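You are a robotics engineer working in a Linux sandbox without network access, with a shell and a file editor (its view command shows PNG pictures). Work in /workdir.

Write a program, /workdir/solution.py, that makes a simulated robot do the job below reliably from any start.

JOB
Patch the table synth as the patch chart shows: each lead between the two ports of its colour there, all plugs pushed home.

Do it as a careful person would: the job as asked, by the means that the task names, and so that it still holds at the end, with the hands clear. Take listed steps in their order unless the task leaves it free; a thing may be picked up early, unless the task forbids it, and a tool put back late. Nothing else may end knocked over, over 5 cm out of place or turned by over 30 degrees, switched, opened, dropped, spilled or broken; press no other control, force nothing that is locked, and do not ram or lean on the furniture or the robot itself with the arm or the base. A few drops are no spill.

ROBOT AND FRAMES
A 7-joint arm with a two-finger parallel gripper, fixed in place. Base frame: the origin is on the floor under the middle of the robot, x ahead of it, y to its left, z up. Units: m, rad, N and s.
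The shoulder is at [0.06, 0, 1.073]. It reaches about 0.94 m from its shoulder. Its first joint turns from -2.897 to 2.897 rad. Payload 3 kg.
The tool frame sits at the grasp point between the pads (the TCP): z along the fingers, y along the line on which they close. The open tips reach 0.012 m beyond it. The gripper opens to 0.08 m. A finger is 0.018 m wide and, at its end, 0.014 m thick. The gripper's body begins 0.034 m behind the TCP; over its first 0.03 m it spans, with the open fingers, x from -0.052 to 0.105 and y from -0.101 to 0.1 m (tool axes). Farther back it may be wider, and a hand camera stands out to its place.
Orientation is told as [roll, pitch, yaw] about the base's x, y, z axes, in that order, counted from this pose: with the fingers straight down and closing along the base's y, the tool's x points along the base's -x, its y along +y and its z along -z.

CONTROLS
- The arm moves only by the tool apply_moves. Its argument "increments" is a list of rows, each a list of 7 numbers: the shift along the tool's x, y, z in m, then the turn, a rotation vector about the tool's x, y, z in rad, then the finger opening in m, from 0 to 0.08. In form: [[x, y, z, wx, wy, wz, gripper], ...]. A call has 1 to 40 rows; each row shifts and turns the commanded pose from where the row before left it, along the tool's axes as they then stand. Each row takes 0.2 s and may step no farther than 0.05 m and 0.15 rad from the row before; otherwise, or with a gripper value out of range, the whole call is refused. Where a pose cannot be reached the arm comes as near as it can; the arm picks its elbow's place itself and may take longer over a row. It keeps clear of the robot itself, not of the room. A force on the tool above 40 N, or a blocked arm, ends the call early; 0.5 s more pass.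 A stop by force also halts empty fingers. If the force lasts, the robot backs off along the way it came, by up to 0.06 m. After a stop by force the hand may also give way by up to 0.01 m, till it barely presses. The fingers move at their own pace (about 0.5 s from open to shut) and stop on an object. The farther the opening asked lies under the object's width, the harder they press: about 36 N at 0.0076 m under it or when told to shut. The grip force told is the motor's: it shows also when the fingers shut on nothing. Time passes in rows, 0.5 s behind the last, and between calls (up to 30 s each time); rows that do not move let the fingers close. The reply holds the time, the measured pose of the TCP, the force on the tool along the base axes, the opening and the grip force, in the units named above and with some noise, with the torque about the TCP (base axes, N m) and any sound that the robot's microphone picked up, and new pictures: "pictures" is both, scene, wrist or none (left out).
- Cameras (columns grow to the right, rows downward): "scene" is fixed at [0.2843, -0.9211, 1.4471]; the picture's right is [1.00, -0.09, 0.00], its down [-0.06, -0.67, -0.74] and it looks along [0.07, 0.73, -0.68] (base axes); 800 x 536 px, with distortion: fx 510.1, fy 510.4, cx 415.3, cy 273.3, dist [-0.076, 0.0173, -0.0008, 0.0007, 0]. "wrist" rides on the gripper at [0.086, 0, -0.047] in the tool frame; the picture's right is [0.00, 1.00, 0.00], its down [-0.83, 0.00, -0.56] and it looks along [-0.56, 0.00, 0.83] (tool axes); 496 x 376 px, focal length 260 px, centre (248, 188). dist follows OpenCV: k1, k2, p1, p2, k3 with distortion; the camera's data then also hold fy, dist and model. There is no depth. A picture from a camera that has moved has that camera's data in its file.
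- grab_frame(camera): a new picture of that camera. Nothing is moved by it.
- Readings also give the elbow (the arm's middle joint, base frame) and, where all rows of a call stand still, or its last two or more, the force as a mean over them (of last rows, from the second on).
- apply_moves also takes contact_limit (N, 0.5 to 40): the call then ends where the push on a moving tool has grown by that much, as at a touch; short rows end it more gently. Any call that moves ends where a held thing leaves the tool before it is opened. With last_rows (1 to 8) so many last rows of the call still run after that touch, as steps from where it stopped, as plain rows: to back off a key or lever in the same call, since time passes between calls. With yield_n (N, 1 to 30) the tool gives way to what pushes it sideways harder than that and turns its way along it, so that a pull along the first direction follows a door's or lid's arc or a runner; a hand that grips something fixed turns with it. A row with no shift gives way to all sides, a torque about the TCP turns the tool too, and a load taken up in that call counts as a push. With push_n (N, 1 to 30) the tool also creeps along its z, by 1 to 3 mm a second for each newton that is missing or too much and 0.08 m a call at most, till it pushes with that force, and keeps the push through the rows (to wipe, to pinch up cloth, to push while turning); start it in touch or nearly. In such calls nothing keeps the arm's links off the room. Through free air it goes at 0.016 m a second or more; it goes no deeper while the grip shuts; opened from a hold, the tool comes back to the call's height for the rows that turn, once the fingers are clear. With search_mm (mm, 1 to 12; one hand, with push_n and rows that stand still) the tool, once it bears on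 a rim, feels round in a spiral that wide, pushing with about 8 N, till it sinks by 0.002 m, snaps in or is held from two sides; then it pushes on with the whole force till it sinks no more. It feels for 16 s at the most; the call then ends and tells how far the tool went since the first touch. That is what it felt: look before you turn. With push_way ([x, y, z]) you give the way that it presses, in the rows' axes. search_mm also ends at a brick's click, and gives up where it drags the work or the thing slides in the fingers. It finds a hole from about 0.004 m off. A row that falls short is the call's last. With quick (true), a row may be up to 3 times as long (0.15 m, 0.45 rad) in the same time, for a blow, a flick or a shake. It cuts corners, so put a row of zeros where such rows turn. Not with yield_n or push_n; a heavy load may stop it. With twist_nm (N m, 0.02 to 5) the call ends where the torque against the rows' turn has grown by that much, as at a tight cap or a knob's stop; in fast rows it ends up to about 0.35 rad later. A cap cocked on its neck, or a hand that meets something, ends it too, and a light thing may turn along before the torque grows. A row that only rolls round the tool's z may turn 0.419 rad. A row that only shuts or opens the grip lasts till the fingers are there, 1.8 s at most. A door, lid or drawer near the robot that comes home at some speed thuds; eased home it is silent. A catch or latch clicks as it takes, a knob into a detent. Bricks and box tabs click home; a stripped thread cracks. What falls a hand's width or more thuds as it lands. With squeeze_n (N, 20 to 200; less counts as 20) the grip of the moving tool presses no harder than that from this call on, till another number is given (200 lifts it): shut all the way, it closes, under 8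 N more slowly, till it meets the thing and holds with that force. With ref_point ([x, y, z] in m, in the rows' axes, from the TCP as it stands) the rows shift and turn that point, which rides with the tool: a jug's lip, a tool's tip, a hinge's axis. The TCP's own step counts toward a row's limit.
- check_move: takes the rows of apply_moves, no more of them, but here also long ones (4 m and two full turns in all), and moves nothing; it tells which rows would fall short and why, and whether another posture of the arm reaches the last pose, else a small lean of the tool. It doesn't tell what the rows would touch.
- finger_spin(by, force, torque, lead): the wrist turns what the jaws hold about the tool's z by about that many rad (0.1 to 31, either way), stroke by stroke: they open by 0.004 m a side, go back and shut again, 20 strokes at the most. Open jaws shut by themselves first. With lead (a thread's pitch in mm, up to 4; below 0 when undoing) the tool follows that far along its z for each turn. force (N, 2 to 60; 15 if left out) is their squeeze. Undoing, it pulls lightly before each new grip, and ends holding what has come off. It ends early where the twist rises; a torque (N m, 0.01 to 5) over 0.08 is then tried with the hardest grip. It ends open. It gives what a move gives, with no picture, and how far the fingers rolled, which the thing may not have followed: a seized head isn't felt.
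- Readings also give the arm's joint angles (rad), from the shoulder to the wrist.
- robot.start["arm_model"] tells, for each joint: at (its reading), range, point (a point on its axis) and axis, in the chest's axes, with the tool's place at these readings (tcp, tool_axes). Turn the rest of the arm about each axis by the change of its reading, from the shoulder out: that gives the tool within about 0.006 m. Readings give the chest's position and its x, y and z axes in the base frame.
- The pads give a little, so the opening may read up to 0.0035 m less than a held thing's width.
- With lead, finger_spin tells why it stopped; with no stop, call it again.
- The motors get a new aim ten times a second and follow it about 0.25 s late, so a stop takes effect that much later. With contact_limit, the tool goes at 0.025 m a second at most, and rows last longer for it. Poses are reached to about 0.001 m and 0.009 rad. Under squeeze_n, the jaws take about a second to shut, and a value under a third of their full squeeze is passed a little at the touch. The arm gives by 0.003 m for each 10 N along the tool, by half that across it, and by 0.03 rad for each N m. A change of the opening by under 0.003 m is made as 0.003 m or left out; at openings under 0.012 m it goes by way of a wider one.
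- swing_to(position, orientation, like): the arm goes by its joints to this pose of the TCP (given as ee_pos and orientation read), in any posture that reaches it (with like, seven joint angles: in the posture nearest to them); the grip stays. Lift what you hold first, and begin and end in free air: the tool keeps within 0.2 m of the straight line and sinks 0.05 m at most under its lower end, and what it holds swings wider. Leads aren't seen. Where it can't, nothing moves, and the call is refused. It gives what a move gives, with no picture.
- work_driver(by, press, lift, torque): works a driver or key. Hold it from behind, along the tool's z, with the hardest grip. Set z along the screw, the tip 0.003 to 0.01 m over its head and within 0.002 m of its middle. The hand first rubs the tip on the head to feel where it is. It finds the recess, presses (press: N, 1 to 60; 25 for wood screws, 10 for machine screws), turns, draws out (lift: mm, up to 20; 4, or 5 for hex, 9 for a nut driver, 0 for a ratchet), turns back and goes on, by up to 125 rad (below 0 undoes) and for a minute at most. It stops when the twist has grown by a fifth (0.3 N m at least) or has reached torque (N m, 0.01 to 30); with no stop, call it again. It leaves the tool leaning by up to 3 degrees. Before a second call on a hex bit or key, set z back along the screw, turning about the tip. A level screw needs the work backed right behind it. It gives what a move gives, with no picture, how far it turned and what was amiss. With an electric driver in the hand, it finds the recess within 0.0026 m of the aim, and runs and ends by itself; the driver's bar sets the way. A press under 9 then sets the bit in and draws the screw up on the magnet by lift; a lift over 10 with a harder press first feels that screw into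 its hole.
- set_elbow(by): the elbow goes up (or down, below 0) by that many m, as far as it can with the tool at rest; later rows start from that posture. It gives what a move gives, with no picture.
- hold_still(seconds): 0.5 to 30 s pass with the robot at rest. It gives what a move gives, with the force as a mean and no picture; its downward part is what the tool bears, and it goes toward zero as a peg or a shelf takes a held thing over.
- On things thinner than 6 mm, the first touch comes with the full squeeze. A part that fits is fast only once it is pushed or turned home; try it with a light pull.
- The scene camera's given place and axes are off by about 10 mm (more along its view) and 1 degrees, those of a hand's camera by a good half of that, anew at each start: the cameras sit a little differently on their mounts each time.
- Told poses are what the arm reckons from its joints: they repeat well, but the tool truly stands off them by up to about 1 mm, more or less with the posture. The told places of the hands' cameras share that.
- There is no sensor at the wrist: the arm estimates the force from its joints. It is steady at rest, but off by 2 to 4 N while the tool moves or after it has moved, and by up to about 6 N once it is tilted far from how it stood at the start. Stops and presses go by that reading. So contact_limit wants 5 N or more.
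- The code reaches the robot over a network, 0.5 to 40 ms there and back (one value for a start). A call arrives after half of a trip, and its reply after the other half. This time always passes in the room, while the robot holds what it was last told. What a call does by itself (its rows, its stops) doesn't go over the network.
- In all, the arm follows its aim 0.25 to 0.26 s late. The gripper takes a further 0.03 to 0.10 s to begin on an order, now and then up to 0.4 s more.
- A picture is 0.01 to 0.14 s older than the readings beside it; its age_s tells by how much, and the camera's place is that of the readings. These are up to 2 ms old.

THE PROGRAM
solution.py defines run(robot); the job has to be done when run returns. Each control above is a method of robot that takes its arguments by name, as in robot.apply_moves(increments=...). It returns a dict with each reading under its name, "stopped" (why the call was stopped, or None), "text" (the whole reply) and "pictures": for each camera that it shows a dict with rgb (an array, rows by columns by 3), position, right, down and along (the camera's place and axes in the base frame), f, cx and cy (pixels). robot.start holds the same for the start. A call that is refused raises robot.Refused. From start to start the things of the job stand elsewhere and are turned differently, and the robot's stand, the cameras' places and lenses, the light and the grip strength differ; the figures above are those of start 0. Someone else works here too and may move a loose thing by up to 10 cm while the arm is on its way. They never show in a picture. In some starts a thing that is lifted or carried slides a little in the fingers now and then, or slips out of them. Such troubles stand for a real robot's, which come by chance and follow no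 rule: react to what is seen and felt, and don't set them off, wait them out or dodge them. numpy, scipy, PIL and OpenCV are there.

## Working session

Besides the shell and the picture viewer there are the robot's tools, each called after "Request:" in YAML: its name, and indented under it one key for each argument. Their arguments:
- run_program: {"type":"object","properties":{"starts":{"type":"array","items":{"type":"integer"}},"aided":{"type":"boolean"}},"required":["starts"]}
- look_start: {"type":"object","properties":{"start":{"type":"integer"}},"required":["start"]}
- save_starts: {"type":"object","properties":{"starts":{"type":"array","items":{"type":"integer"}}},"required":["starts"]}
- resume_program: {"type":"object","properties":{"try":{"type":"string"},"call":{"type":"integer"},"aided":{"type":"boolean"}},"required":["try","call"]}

Start 0 reads:
clock: 0.0
ee_pos: [0.2316, -0.3387, 1.0216]
orientation: [0.0, 0.0, 0.0]
force: [0.0, 0.0, 0.0]
moment: [0.0, 0.0, 0.0]
gripper_width: 0.08
grasp_force: 0.1
joint angles: [-1.091, -0.456, -0.012, 2.67, -0.007, 0.927, -1.096]
elbow: [0.0289, 0.0571, 1.3929]
chest position: [-0.0, -0.0, 1.0728]
chest axes: [[1.0, 0.0, 0.0], [0.0, 1.0, 0.0], [0.0, 0.0, 1.0]]
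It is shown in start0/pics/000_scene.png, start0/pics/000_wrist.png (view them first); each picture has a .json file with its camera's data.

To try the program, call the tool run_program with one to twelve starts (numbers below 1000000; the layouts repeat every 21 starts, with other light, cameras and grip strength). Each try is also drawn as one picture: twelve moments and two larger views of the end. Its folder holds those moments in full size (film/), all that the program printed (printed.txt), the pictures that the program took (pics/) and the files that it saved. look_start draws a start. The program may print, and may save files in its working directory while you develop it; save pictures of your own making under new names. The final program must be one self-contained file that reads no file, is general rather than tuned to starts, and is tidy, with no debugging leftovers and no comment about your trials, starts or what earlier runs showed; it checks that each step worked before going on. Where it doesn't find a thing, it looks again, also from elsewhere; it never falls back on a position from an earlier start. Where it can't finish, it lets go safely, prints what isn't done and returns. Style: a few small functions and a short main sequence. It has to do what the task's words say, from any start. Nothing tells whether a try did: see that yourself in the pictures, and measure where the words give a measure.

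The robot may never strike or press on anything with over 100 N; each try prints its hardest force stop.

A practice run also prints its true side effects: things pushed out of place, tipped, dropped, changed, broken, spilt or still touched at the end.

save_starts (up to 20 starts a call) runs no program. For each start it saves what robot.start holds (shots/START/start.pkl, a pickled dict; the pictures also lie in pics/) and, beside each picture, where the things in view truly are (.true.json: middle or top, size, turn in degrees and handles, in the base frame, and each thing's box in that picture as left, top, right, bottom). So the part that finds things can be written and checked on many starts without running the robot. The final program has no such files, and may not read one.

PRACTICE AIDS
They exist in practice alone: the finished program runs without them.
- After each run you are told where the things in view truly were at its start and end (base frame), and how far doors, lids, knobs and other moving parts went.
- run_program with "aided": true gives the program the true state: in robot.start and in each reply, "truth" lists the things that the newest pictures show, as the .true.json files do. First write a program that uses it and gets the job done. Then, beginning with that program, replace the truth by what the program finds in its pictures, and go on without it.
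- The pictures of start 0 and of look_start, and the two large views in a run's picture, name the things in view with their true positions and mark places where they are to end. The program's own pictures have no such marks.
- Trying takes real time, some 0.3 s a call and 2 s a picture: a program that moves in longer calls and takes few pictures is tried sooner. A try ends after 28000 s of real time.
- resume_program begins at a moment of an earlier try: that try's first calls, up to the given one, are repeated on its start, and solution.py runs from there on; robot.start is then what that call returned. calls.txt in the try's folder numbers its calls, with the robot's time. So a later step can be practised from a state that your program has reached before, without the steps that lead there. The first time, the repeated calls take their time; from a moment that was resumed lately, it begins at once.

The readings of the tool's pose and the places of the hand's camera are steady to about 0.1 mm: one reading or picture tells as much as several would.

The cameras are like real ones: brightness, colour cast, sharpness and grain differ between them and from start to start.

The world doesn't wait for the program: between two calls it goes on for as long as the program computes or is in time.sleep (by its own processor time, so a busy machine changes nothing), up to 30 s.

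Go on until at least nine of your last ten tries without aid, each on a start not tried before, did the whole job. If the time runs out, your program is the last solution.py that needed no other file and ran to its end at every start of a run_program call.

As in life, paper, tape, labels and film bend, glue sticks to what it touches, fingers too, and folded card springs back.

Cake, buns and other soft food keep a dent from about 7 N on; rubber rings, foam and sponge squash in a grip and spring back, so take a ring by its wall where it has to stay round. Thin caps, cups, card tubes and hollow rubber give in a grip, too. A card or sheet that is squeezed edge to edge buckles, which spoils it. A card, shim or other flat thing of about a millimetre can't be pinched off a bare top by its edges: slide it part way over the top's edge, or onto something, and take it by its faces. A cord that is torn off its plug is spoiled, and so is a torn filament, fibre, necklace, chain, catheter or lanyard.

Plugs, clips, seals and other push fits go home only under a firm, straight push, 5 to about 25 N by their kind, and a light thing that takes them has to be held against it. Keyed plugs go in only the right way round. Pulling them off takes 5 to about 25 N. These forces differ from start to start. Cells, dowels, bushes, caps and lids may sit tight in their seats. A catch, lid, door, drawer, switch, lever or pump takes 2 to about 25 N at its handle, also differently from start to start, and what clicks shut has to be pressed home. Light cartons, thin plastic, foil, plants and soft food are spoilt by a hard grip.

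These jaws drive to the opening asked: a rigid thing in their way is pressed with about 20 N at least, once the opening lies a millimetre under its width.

```bash
cd /workdir; ls -laR . | head -50; cat start0/pics/*.json; nproc; python3 -c "import cv2, scipy, numpy; print(cv2.__version__, scipy.__version__, numpy.__version__)"
```

```text
.:
total 16
drwxr-xr-x  4 agent agent 4096 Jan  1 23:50 .
drwxr-xr-x 22 root  root  4096 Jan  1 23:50 ..
drwxr-xr-x  2 agent agent 4096 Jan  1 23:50 pics
drwxr-xr-x  3 agent agent 4096 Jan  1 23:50 start0

./pics:
total 8
drwxr-xr-x 2 agent agent 4096 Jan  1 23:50 .
drwxr-xr-x 4 agent agent 4096 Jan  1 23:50 ..

./start0:
total 12
drwxr-xr-x 3 agent agent 4096 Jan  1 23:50 .
drwxr-xr-x 4 agent agent 4096 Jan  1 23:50 ..
drwxr-xr-x 2 agent agent 4096 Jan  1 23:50 pics

./start0/pics:
total 968
drwxr-xr-x 2 agent agent   4096 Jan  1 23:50 .
drwxr-xr-x 3 agent agent   4096 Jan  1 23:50 ..
-rw-r--r-- 1 agent agent    277 Jan  1  1970 000_scene.json
-rw-r--r-- 1 agent agent 672477 Jan  1  1970 000_scene.png
-rw-r--r-- 1 agent agent    195 Jan  1  1970 000_wrist.json
-rw-r--r-- 1 agent agent 298416 Jan  1  1970 000_wrist.png
{"position": [0.2843, -0.9211, 1.4471], "right": [0.9958, -0.0917, 0.0], "down": [-0.0619, -0.6728, -0.7373], "along": [0.0676, 0.7342, -0.6756], "f": 510.1, "cx": 415.3, "cy": 273.3, "fy": 510.4, "dist": [-0.076, 0.0173, -0.0008, 0.0007, 0], "model": "radial", "age_s": 0.111}{"position": [0.1455, -0.3377, 1.0689], "right": [-0.0017, 1.0, -0.0001], "down": [0.8279, 0.0015, 0.561], "along": [0.561, 0.0009, -0.8279], "f": 260.2, "cx": 248.0, "cy": 188.0, "age_s": 0.118}2
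4.12.0 1.16.1 2.3.5
```

View /workdir/start0/pics/000_scene.png

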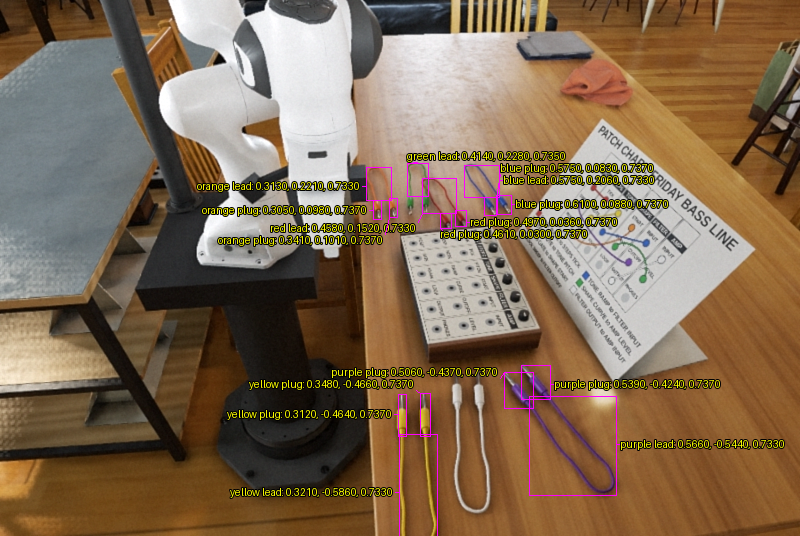

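View /workdir/start0/pics/000_wrist.png

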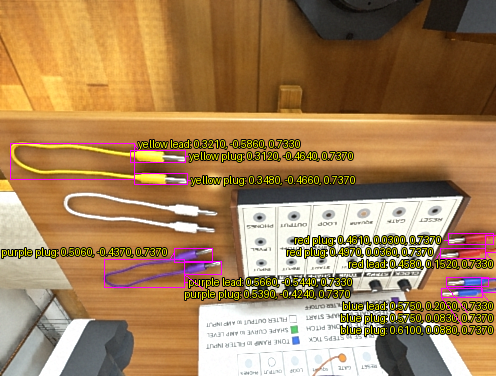

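Request:
save_starts:
  starts: [0,1,2,3,4,5,6,7,8,9,10]

```text
shots/0: start.pkl, pics/000_scene.true.json, pics/000_wrist.true.json
shots/1: start.pkl, pics/000_scene.true.json, pics/000_wrist.true.json
shots/2: start.pkl, pics/000_scene.true.json, pics/000_wrist.true.json
shots/3: start.pkl, pics/000_scene.true.json, pics/000_wrist.true.json
shots/4: start.pkl, pics/000_scene.true.json, pics/000_wrist.true.json
shots/5: start.pkl, pics/000_scene.true.json, pics/000_wrist.true.json
shots/6: start.pkl, pics/000_scene.true.json, pics/000_wrist.true.json
shots/7: start.pkl, pics/000_scene.true.json, pics/000_wrist.true.json
shots/8: start.pkl, pics/000_scene.true.json, pics/000_wrist.true.json
shots/9: start.pkl, pics/000_scene.true.json, pics/000_wrist.true.json
shots/10: start.pkl, pics/000_scene.true.json, pics/000_wrist.true.json
```

Request:
look_start:
  start: 1

```text
clock: 0.0
ee_pos: [0.2134, 0.3903, 1.0512]
orientation: [0.0, 0.0, 0.0]
force: [0.0, 0.0, 0.0]
moment: [0.0, 0.0, 0.0]
gripper_width: 0.08
grasp_force: 0.0
joint angles: [1.175, -0.365, 0.021, 2.51, 0.009, 0.997, 1.189]
elbow: [0.044, -0.033, 1.3981]
chest position: [-0.0001, -0.0, 1.0732]
chest axes: [[1.0, -0.0002, 0.0], [0.0002, 1.0, 0.0], [0.0, 0.0, 1.0]]
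pictures: runs/002_start1/pics/000_scene.png, runs/002_start1/pics/000_wrist.png
```

Request:
save_starts:
  starts: [11,12,13,14,15,16,17,18,19,20]

```text
shots/11: start.pkl, pics/000_scene.true.json, pics/000_wrist.true.json
shots/12: start.pkl, pics/000_scene.true.json, pics/000_wrist.true.json
shots/13: start.pkl, pics/000_scene.true.json, pics/000_wrist.true.json
shots/14: start.pkl, pics/000_scene.true.json, pics/000_wrist.true.json
shots/15: start.pkl, pics/000_scene.true.json, pics/000_wrist.true.json
shots/16: start.pkl, pics/000_scene.true.json, pics/000_wrist.true.json
shots/17: start.pkl, pics/000_scene.true.json, pics/000_wrist.true.json
shots/18: start.pkl, pics/000_scene.true.json, pics/000_wrist.true.json
shots/19: start.pkl, pics/000_scene.true.json, pics/000_wrist.true.json
shots/20: start.pkl, pics/000_scene.true.json, pics/000_wrist.true.json
```

```bash
cd /workdir; ls shots/0 shots/0/pics; cat shots/0/pics/000_scene.true.json; echo; python3 -c "
import pickle
d=pickle.load(open('shots/0/start.pkl','rb'))
for k,v in d.items():
    if k!='pictures': print(k, v)
for k,v in d['pictures'].items():
    print(k, {a:(b if a!='rgb' else b.shape) for a,b in v.items()})
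"
```

```text
shots/0:
pics
start.pkl

shots/0/pics:
000_scene.json
000_scene.png
000_scene.true.json
000_wrist.json
000_wrist.png
000_wrist.true.json
{"time_s": 0.0, "things": [{"name": "red lead", "centre": [0.458, 0.152, 0.733], "corners": [[0.49, 0.07, 0.737], [0.454, 0.228, 0.732], [0.428, 0.22, 0.732], [0.454, 0.064, 0.737]], "top_z": 0.737, "box": [422, 178, 456, 213]}, {"name": "red plug", "centre": [0.461, 0.03, 0.737], "size": [0.014, 0.014, 0.074], "yaw": 19.0, "tilt": 90, "foot_top_z": [0.73, 0.744], "box": [440, 213, 451, 228]}, {"name": "red plug", "centre": [0.497, 0.036, 0.737], "size": [0.014, 0.014, 0.074], "yaw": 24.0, "tilt": 90, "foot_top_z": [0.73, 0.744], "box": [455, 210, 466, 226]}, {"name": "yellow lead", "centre": [0.321, -0.586, 0.733], "corners": [[0.345, -0.501, 0.737], [0.309, -0.499, 0.737], [0.302, -0.66, 0.732], [0.33, -0.662, 0.732]], "top_z": 0.737, "box": [399, 434, 437, 550]}, {"name": "yellow plug", "centre": [0.312, -0.464, 0.737], "size": [0.014, 0.014, 0.074], "yaw": 168.0, "tilt": 90, "foot_top_z": [0.73, 0.744], "box": [398, 394, 406, 436]}, {"name": "yellow plug", "centre": [0.348, -0.466, 0.737], "size": [0.014, 0.014, 0.074], "yaw": 45.0, "tilt": 90, "foot_top_z": [0.73, 0.744], "box": [420, 393, 430, 436]}, {"name": "orange lead", "centre": [0.313, 0.221, 0.733], "corners": [[0.338, 0.136, 0.737], [0.319, 0.295, 0.732], [0.295, 0.293, 0.732], [0.302, 0.133, 0.737]], "top_z": 0.737, "box": [366, 167, 391, 200]}, {"name": "orange plug", "centre": [0.305, 0.098, 0.737], "size": [0.014, 0.014, 0.074], "yaw": 174.0, "tilt": 90, "foot_top_z": [0.73, 0.744], "box": [373, 200, 381, 219]}, {"name": "orange plug", "centre": [0.341, 0.101, 0.737], "size": [0.014, 0.014, 0.074], "yaw": 150.0, "tilt": 90, "foot_top_z": [0.73, 0.744], "box":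 [389, 198, 397, 217]}, {"name": "purple lead", "centre": [0.566, -0.544, 0.733], "corners": [[0.606, -0.609, 0.732], [0.552, -0.457, 0.737], [0.518, -0.47, 0.737], [0.58, -0.619, 0.732]], "top_z": 0.737, "box": [529, 396, 616, 495]}, {"name": "purple plug", "centre": [0.506, -0.437, 0.737], "size": [0.014, 0.014, 0.074], "yaw": -167.0, "tilt": 90, "foot_top_z": [0.73, 0.744], "box": [504, 372, 533, 408]}, {"name": "purple plug", "centre": [0.539, -0.424, 0.737], "size": [0.014, 0.014, 0.074], "yaw": 70.0, "tilt": 90, "foot_top_z": [0.73, 0.744], "box": [521, 365, 550, 399]}, {"name": "blue lead", "centre": [0.575, 0.206, 0.733], "corners": [[0.605, 0.123, 0.737], [0.579, 0.282, 0.732], [0.554, 0.282, 0.732], [0.57, 0.118, 0.737]], "top_z": 0.737, "box": [464, 165, 499, 197]}, {"name": "blue plug", "centre": [0.575, 0.083, 0.737], "size": [0.014, 0.014, 0.074], "yaw": 25.0, "tilt": 90, "foot_top_z": [0.73, 0.744], "box": [484, 197, 496, 215]}, {"name": "blue plug", "centre": [0.61, 0.088, 0.737], "size": [0.014, 0.014, 0.074], "yaw": 175.0, "tilt": 90, "foot_top_z": [0.73, 0.744], "box": [497, 195, 511, 214]}, {"name": "green lead", "centre": [0.414, 0.228, 0.735], "corners": [[0.43, 0.302, 0.735], [0.402, 0.304, 0.732], [0.388, 0.141, 0.737], [0.426, 0.143, 0.737]], "top_z": 0.738, "box": [407, 163, 428, 196]}]}
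stopped None
text clock: 0.0
ee_pos: [0.2316, -0.3387, 1.0216]
orientation: [0.0, 0.0, 0.0]
force: [0.0, 0.0, 0.0]
moment: [0.0, 0.0, 0.0]
gripper_width: 0.08
grasp_force: 0.1
joint angles: [-1.091, -0.456, -0.012, 2.67, -0.007, 0.927, -1.096]
elbow: [0.0289, 0.0571, 1.3929]
chest position: [-0.0, -0.0, 1.0728]
chest axes: [[1.0, 0.0, 0.0], [0.0, 1.0, 0.0], [0.0, 0.0, 1.0]]
clock 0.0
ee_pos [0.2316, -0.3387, 1.0216]
orientation [0.0, 0.0, 0.0]
force [0.0, 0.0, 0.0]
moment [0.0, 0.0, 0.0]
gripper_width 0.08
grasp_force 0.1
joint angles [-1.091, -0.456, -0.012, 2.67, -0.007, 0.927, -1.096]
elbow [0.0289, 0.0571, 1.3929]
chest position [-0.0, -0.0, 1.0728]
chest axes [[1.0, 0.0, 0.0], [0.0, 1.0, 0.0], [0.0, 0.0, 1.0]]
arm_model {'at': [-1.09013, -0.45588, -0.01204, 2.67035, -0.00733, 0.92694, -1.09572], 'range': [[-2.86234, 2.86234], [-1.72788, 1.72788], [-2.86234, 2.86234], [0.10472, 3.03687], [-2.86234, 2.86234], [-0.57596, 3.12414], [-3.64774, 2.07694]], 'point': [[0.06, 0.0, 0.0], [0.06, 0.0, 0.0], [-0.0043, 0.1233, 0.2837], [0.029, 0.0572, 0.32], [0.1913, -0.2604, 0.1556], [0.1913, -0.2604, 0.1556], [0.2315, -0.3387, 0.0486]], 'axis': [[0.0, 0.0, 1.0], [0.8867, 0.4624, 0.0], [-0.2036, 0.3903, 0.8979], [0.8916, 0.4528, 0.0053], [0.365, -0.7117, -0.6001], [0.8896, 0.4567, -0.0006], [-0.0004, -0.0004, -1.0]], 'slides': [False, False, False, False, False, False, False], 'tcp': [0.2314, -0.3388, -0.0514], 'tool_axes': [[-1.0, 0.0007, 0.0004], [0.0008, 1.0, -0.0004], [-0.0004, -0.0004, -1.0]]}
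scene {'position': array([ 0.2843, -0.9211,  1.4471]), 'right': array([ 0.9958, -0.0917,  0.    ]), 'down': array([-0.0619, -0.6728, -0.7373]), 'along': array([ 0.0676,  0.7342, -0.6756]), 'f': 510.1, 'cx': 415.3, 'cy': 273.3, 'fy': 510.4, 'dist': array([-0.076 ,  0.0173, -0.0008,  0.0007,  0.    ]), 'model': 'radial', 'age_s': 0.111, 'rgb': (536, 800, 3)}
wrist {'position': array([ 0.1455, -0.3377,  1.0689]), 'right': array([-1.7e-03,  1.0e+00, -1.0e-04]), 'down': array([0.8279, 0.0015, 0.561 ]), 'along': array([ 0.561 ,  0.0009, -0.8279]), 'f': 260.2, 'cx': 248.0, 'cy': 188.0, 'age_s': 0.118, 'rgb': (376, 496, 3)}
```

View /workdir/runs/002_start1/pics/000_scene.png

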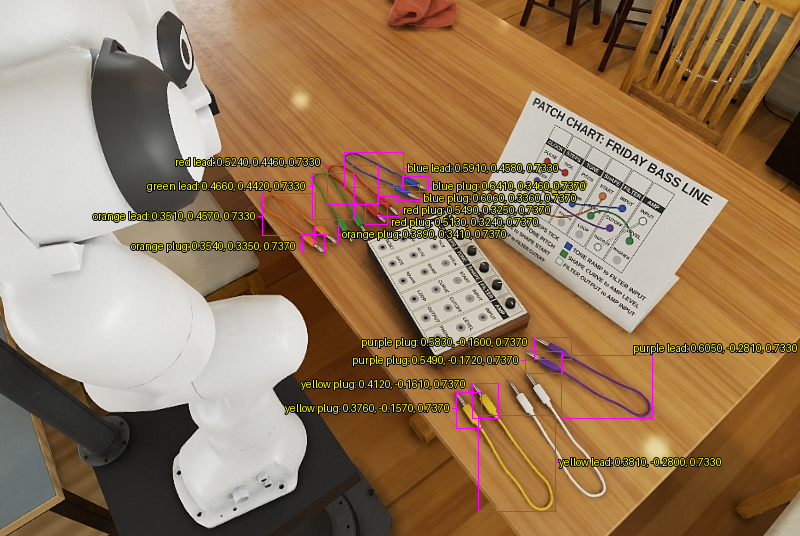

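```bash
cd /workdir; mkdir -p v; python3 -c "
import pickle, numpy as np, cv2
for g in range(4):
    ims=[]
    for s in range(g*6,min(21,g*6+6)):
        d=pickle.load(open(f'shots/{s}/start.pkl','rb'))
        im=d['pictures']['scene']['rgb'].copy()
        print(s, im.shape, d['pictures']['wrist']['rgb'].shape, d['pictures']['wrist']['f'], d['ee_pos'], d['orientation'], d['chest position'], d['pictures']['scene']['position'], d['pictures']['scene']['f'], [k for k in d['pictures']['wrist']])
        im=cv2.resize(im,(800,536))
        cv2.putText(im,str(s),(10,30),0,1,(255,0,0),2)
        ims.append(im)
    while len(ims)<6: ims.append(np.zeros_like(ims[0]))
    cv2.imwrite(f'v/all{g}.png',np.vstack([np.hstack(ims[i:i+2]) for i in (0,2,4)])[:,:,::-1])
"
python3 -c "
import json
for s in range(21):
    n={}
    for c in ('scene','wrist'):
        for t in json.load(open(f'/workdir/shots/{s}/pics/000_{c}.true.json'))['things']:
            n[(t['name'],tuple(t['centre']))]=t
    print(s, sorted(set(k[0] for k in n)))
"
```

```text
0 (536, 800, 3) (376, 496, 3) 260.2 [0.2316, -0.3387, 1.0216] [0.0, 0.0, 0.0] [-0.0, -0.0, 1.0728] [ 0.2843 -0.9211  1.4471] 510.1 ['position', 'right', 'down', 'along', 'f', 'cx', 'cy', 'age_s', 'rgb']
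1 (536, 800, 3) (376, 496, 3) 260.2 [0.2134, 0.3903, 1.0512] [0.0, 0.0, 0.0] [-0.0001, -0.0, 1.0732] [ 0.1    -0.3943  1.6194] 527.3 ['position', 'right', 'down', 'along', 'f', 'cx', 'cy', 'age_s', 'rgb']
2 (536, 800, 3) (376, 496, 3) 260.2 [0.5358, 0.0024, 1.0565] [0.0, 0.0, 0.0] [0.0001, 0.0002, 1.0731] [ 0.3567 -0.6323  1.5062] 530.1 ['position', 'right', 'down', 'along', 'f', 'cx', 'cy', 'age_s', 'rgb']
3 (536, 800, 3) (376, 496, 3) 260.2 [0.2402, -0.3253, 1.01] [0.0, 0.0, -0.002] [0.0001, -0.0, 1.0729] [0.0686 0.3347 1.5337] 604.9 ['position', 'right', 'down', 'along', 'f', 'cx', 'cy', 'age_s', 'rgb']
4 (536, 800, 3) (376, 496, 3) 260.2 [0.1243, 0.4688, 1.0389] [0.0, 0.0, 0.002] [-0.0, 0.0, 1.0728] [ 0.7046 -1.1109  1.9686] 690.5 ['position', 'right', 'down', 'along', 'f', 'cx', 'cy', 'age_s', 'rgb']
5 (536, 800, 3) (376, 496, 3) 260.2 [0.4781, 0.2669, 1.0219] [0.0, 0.0, 0.0] [0.0, -0.0001, 1.073] [-0.5709  0.7517  1.7907] 690.5 ['position', 'right', 'down', 'along', 'f', 'cx', 'cy', 'age_s', 'rgb']
6 (536, 800, 3) (376, 496, 3) 260.2 [0.4095, -0.1509, 1.0278] [0.0, 0.0, 0.0] [-0.0001, -0.0002, 1.0731] [-0.2338 -0.926   1.772 ] 690.5 ['position', 'right', 'down', 'along', 'f', 'cx', 'cy', 'age_s', 'rgb']
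7 (536, 800, 3) (376, 496, 3) 260.2 [0.2224, 0.3904, 1.0741] [0.0, 0.0, 0.0] [-0.0001, 0.0001, 1.0729] [ 0.6336 -0.3545  1.6388] 483.8 ['position', 'right', 'down', 'along', 'f', 'cx', 'cy', 'age_s', 'rgb']
8 (536, 800, 3) (376, 496, 3) 260.2 [0.374, 0.1071, 1.0634] [0.002, 0.0, -0.004] [0.0002, -0.0001, 1.0729] [ 0.0645 -0.6257  1.3865] 577.7 ['position', 'right', 'down', 'along', 'f', 'cx', 'cy', 'age_s', 'rgb']
9 (536, 800, 3) (376, 496, 3) 260.2 [0.3504, 0.4366, 1.039] [0.0, 0.0, 0.0] [0.0001, 0.0, 1.0731] [-0.0952 -0.3603  1.458 ] 608.2 ['position', 'right', 'down', 'along', 'f', 'cx', 'cy', 'age_s', 'rgb']
10 (536, 800, 3) (376, 496, 3) 260.2 [0.468, 0.1274, 1.043] [0.0, 0.0, 0.002] [-0.0002, 0.0001, 1.0729] [ 0.6193 -0.503   1.5752] 584.0 ['position', 'right', 'down', 'along', 'f', 'cx', 'cy', 'age_s', 'rgb']
11 (536, 800, 3) (376, 496, 3) 260.2 [0.4205, 0.3224, 1.0822] [0.002, 0.002, -0.002] [-0.0001, -0.0002, 1.073] [-0.3182  0.3557  1.4162] 652.4 ['position', 'right', 'down', 'along', 'f', 'cx', 'cy', 'age_s', 'rgb']
12 (536, 800, 3) (376, 496, 3) 260.2 [0.3022, 0.3794, 0.9878] [0.0, 0.0, 0.0] [0.0001, 0.0002, 1.0729] [-0.1788 -0.5622  1.7901] 690.5 ['position', 'right', 'down', 'along', 'f', 'cx', 'cy', 'age_s', 'rgb']
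13 (536, 800, 3) (376, 496, 3) 260.2 [0.4942, -0.129, 1.0632] [0.0, 0.0, 0.0] [-0.0, 0.0001, 1.0731] [-0.1422  0.8113  1.5629] 690.5 ['position', 'right', 'down', 'along', 'f', 'cx', 'cy', 'age_s', 'rgb']
14 (536, 800, 3) (376, 496, 3) 260.2 [0.4722, 0.1122, 1.0221] [0.0, 0.0, 0.0] [0.0, -0.0, 1.073] [ 0.0859 -0.7751  1.5897] 522.8 ['position', 'right', 'down', 'along', 'f', 'cx', 'cy', 'age_s', 'rgb']
15 (536, 800, 3) (376, 496, 3) 260.2 [0.4104, -0.2599, 1.0063] [-0.002, -0.002, 0.002] [-0.0001, 0.0, 1.073] [-0.0404  0.7912  1.669 ] 690.5 ['position', 'right', 'down', 'along', 'f', 'cx', 'cy', 'age_s', 'rgb']
16 (536, 800, 3) (376, 496, 3) 260.2 [0.2055, 0.4964, 1.0026] [-0.002, 0.0, 0.0] [-0.0001, -0.0001, 1.0729] [ 0.3379 -0.6071  1.9067] 690.5 ['position', 'right', 'down', 'along', 'f', 'cx', 'cy', 'age_s', 'rgb']
17 (536, 800, 3) (376, 496, 3) 260.2 [0.4147, 0.2513, 1.0916] [0.0, 0.0, -0.002] [-0.0, 0.0002, 1.0732] [ 0.2832 -1.0303  1.7549] 690.2 ['position', 'right', 'down', 'along', 'f', 'cx', 'cy', 'age_s', 'rgb']
18 (536, 800, 3) (376, 496, 3) 260.2 [0.4557, 0.1665, 0.9955] [0.0, 0.0, 0.0] [0.0001, -0.0002, 1.0731] [ 0.0566 -0.8889  1.4406] 585.6 ['position', 'right', 'down', 'along', 'f', 'cx', 'cy', 'age_s', 'rgb']
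19 (536, 800, 3) (376, 496, 3) 260.2 [0.4882, 0.0998, 0.9982] [0.0, 0.0, 0.0] [-0.0002, -0.0001, 1.073] [-0.0424 -0.9696  1.8473] 690.5 ['position', 'right', 'down', 'along', 'f', 'cx', 'cy', 'age_s', 'rgb']
20 (536, 800, 3) (376, 496, 3) 260.2 [0.4758, 0.2926, 1.0135] [0.0, 0.0, 0.0] [0.0001, 0.0001, 1.0729] [-0.4315  0.5103  1.4614] 651.9 ['position', 'right', 'down', 'along', 'f', 'cx', 'cy', 'age_s', 'rgb']
0 ['blue lead', 'blue plug', 'green lead', 'orange lead', 'orange plug', 'purple lead', 'purple plug', 'red lead', 'red plug', 'yellow lead', 'yellow plug']
1 ['blue lead', 'blue plug', 'green lead', 'orange lead', 'orange plug', 'purple lead', 'purple plug', 'red lead', 'red plug', 'yellow lead', 'yellow plug']
2 ['blue lead', 'blue plug', 'green lead', 'orange lead', 'orange plug', 'purple lead', 'purple plug', 'red lead', 'red plug', 'yellow lead', 'yellow plug']
3 ['blue lead', 'blue plug', 'green lead', 'orange lead', 'orange plug', 'purple lead', 'purple plug', 'red lead', 'red plug', 'yellow lead', 'yellow plug']
4 ['blue lead', 'blue plug', 'green lead', 'orange lead', 'orange plug', 'purple lead', 'purple plug', 'red lead', 'red plug', 'yellow lead', 'yellow plug']
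5 ['blue lead', 'blue plug', 'green lead', 'orange lead', 'orange plug', 'purple lead', 'purple plug', 'red lead', 'red plug', 'yellow lead', 'yellow plug']
6 ['blue lead', 'blue plug', 'green lead', 'orange lead', 'orange plug', 'purple lead', 'purple plug', 'red lead', 'red plug', 'yellow lead', 'yellow plug']
7 ['blue lead', 'blue plug', 'green lead', 'orange lead', 'orange plug', 'purple lead', 'purple plug', 'red lead', 'red plug', 'yellow lead', 'yellow plug']
8 ['blue lead', 'blue plug', 'green lead', 'orange lead', 'orange plug', 'purple lead', 'purple plug', 'red lead', 'red plug', 'yellow lead', 'yellow plug']
9 ['blue lead', 'blue plug', 'green lead', 'orange lead', 'orange plug', 'purple lead', 'purple plug', 'red lead', 'red plug', 'yellow lead', 'yellow plug']
10 ['blue lead', 'blue plug', 'green lead', 'orange lead', 'orange plug', 'purple lead', 'purple plug', 'red lead', 'red plug', 'yellow lead', 'yellow plug']
11 ['blue lead', 'blue plug', 'green lead', 'orange lead', 'orange plug', 'purple lead', 'purple plug', 'red lead', 'red plug', 'yellow lead', 'yellow plug']
12 ['blue lead', 'blue plug', 'green lead', 'orange lead', 'orange plug', 'purple lead', 'purple plug', 'red lead', 'red plug', 'yellow lead', 'yellow plug']
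13 ['blue lead', 'blue plug', 'green lead', 'orange lead', 'orange plug', 'purple lead', 'purple plug', 'red lead', 'red plug', 'yellow lead', 'yellow plug']
14 ['blue lead', 'blue plug', 'green lead', 'orange lead', 'orange plug', 'purple lead', 'purple plug', 'red lead', 'red plug', 'yellow lead', 'yellow plug']
15 ['blue lead', 'blue plug', 'green lead', 'orange lead', 'orange plug', 'purple lead', 'purple plug', 'red lead', 'red plug', 'yellow lead', 'yellow plug']
16 ['blue lead', 'blue plug', 'green lead', 'orange lead', 'orange plug', 'purple lead', 'purple plug', 'red lead', 'red plug', 'yellow lead', 'yellow plug']
17 ['blue lead', 'blue plug', 'green lead', 'orange lead', 'orange plug', 'purple lead', 'purple plug', 'red lead', 'red plug', 'yellow lead', 'yellow plug']
18 ['blue lead', 'blue plug', 'green lead', 'orange lead', 'orange plug', 'purple lead', 'purple plug', 'red lead', 'red plug', 'yellow lead', 'yellow plug']
19 ['blue lead', 'blue plug', 'green lead', 'orange lead', 'orange plug', 'purple lead', 'purple plug', 'red lead', 'red plug', 'yellow lead', 'yellow plug']
20 ['blue lead', 'blue plug', 'green lead', 'orange lead', 'orange plug', 'purple lead', 'purple plug', 'red lead', 'red plug', 'yellow lead', 'yellow plug']
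```

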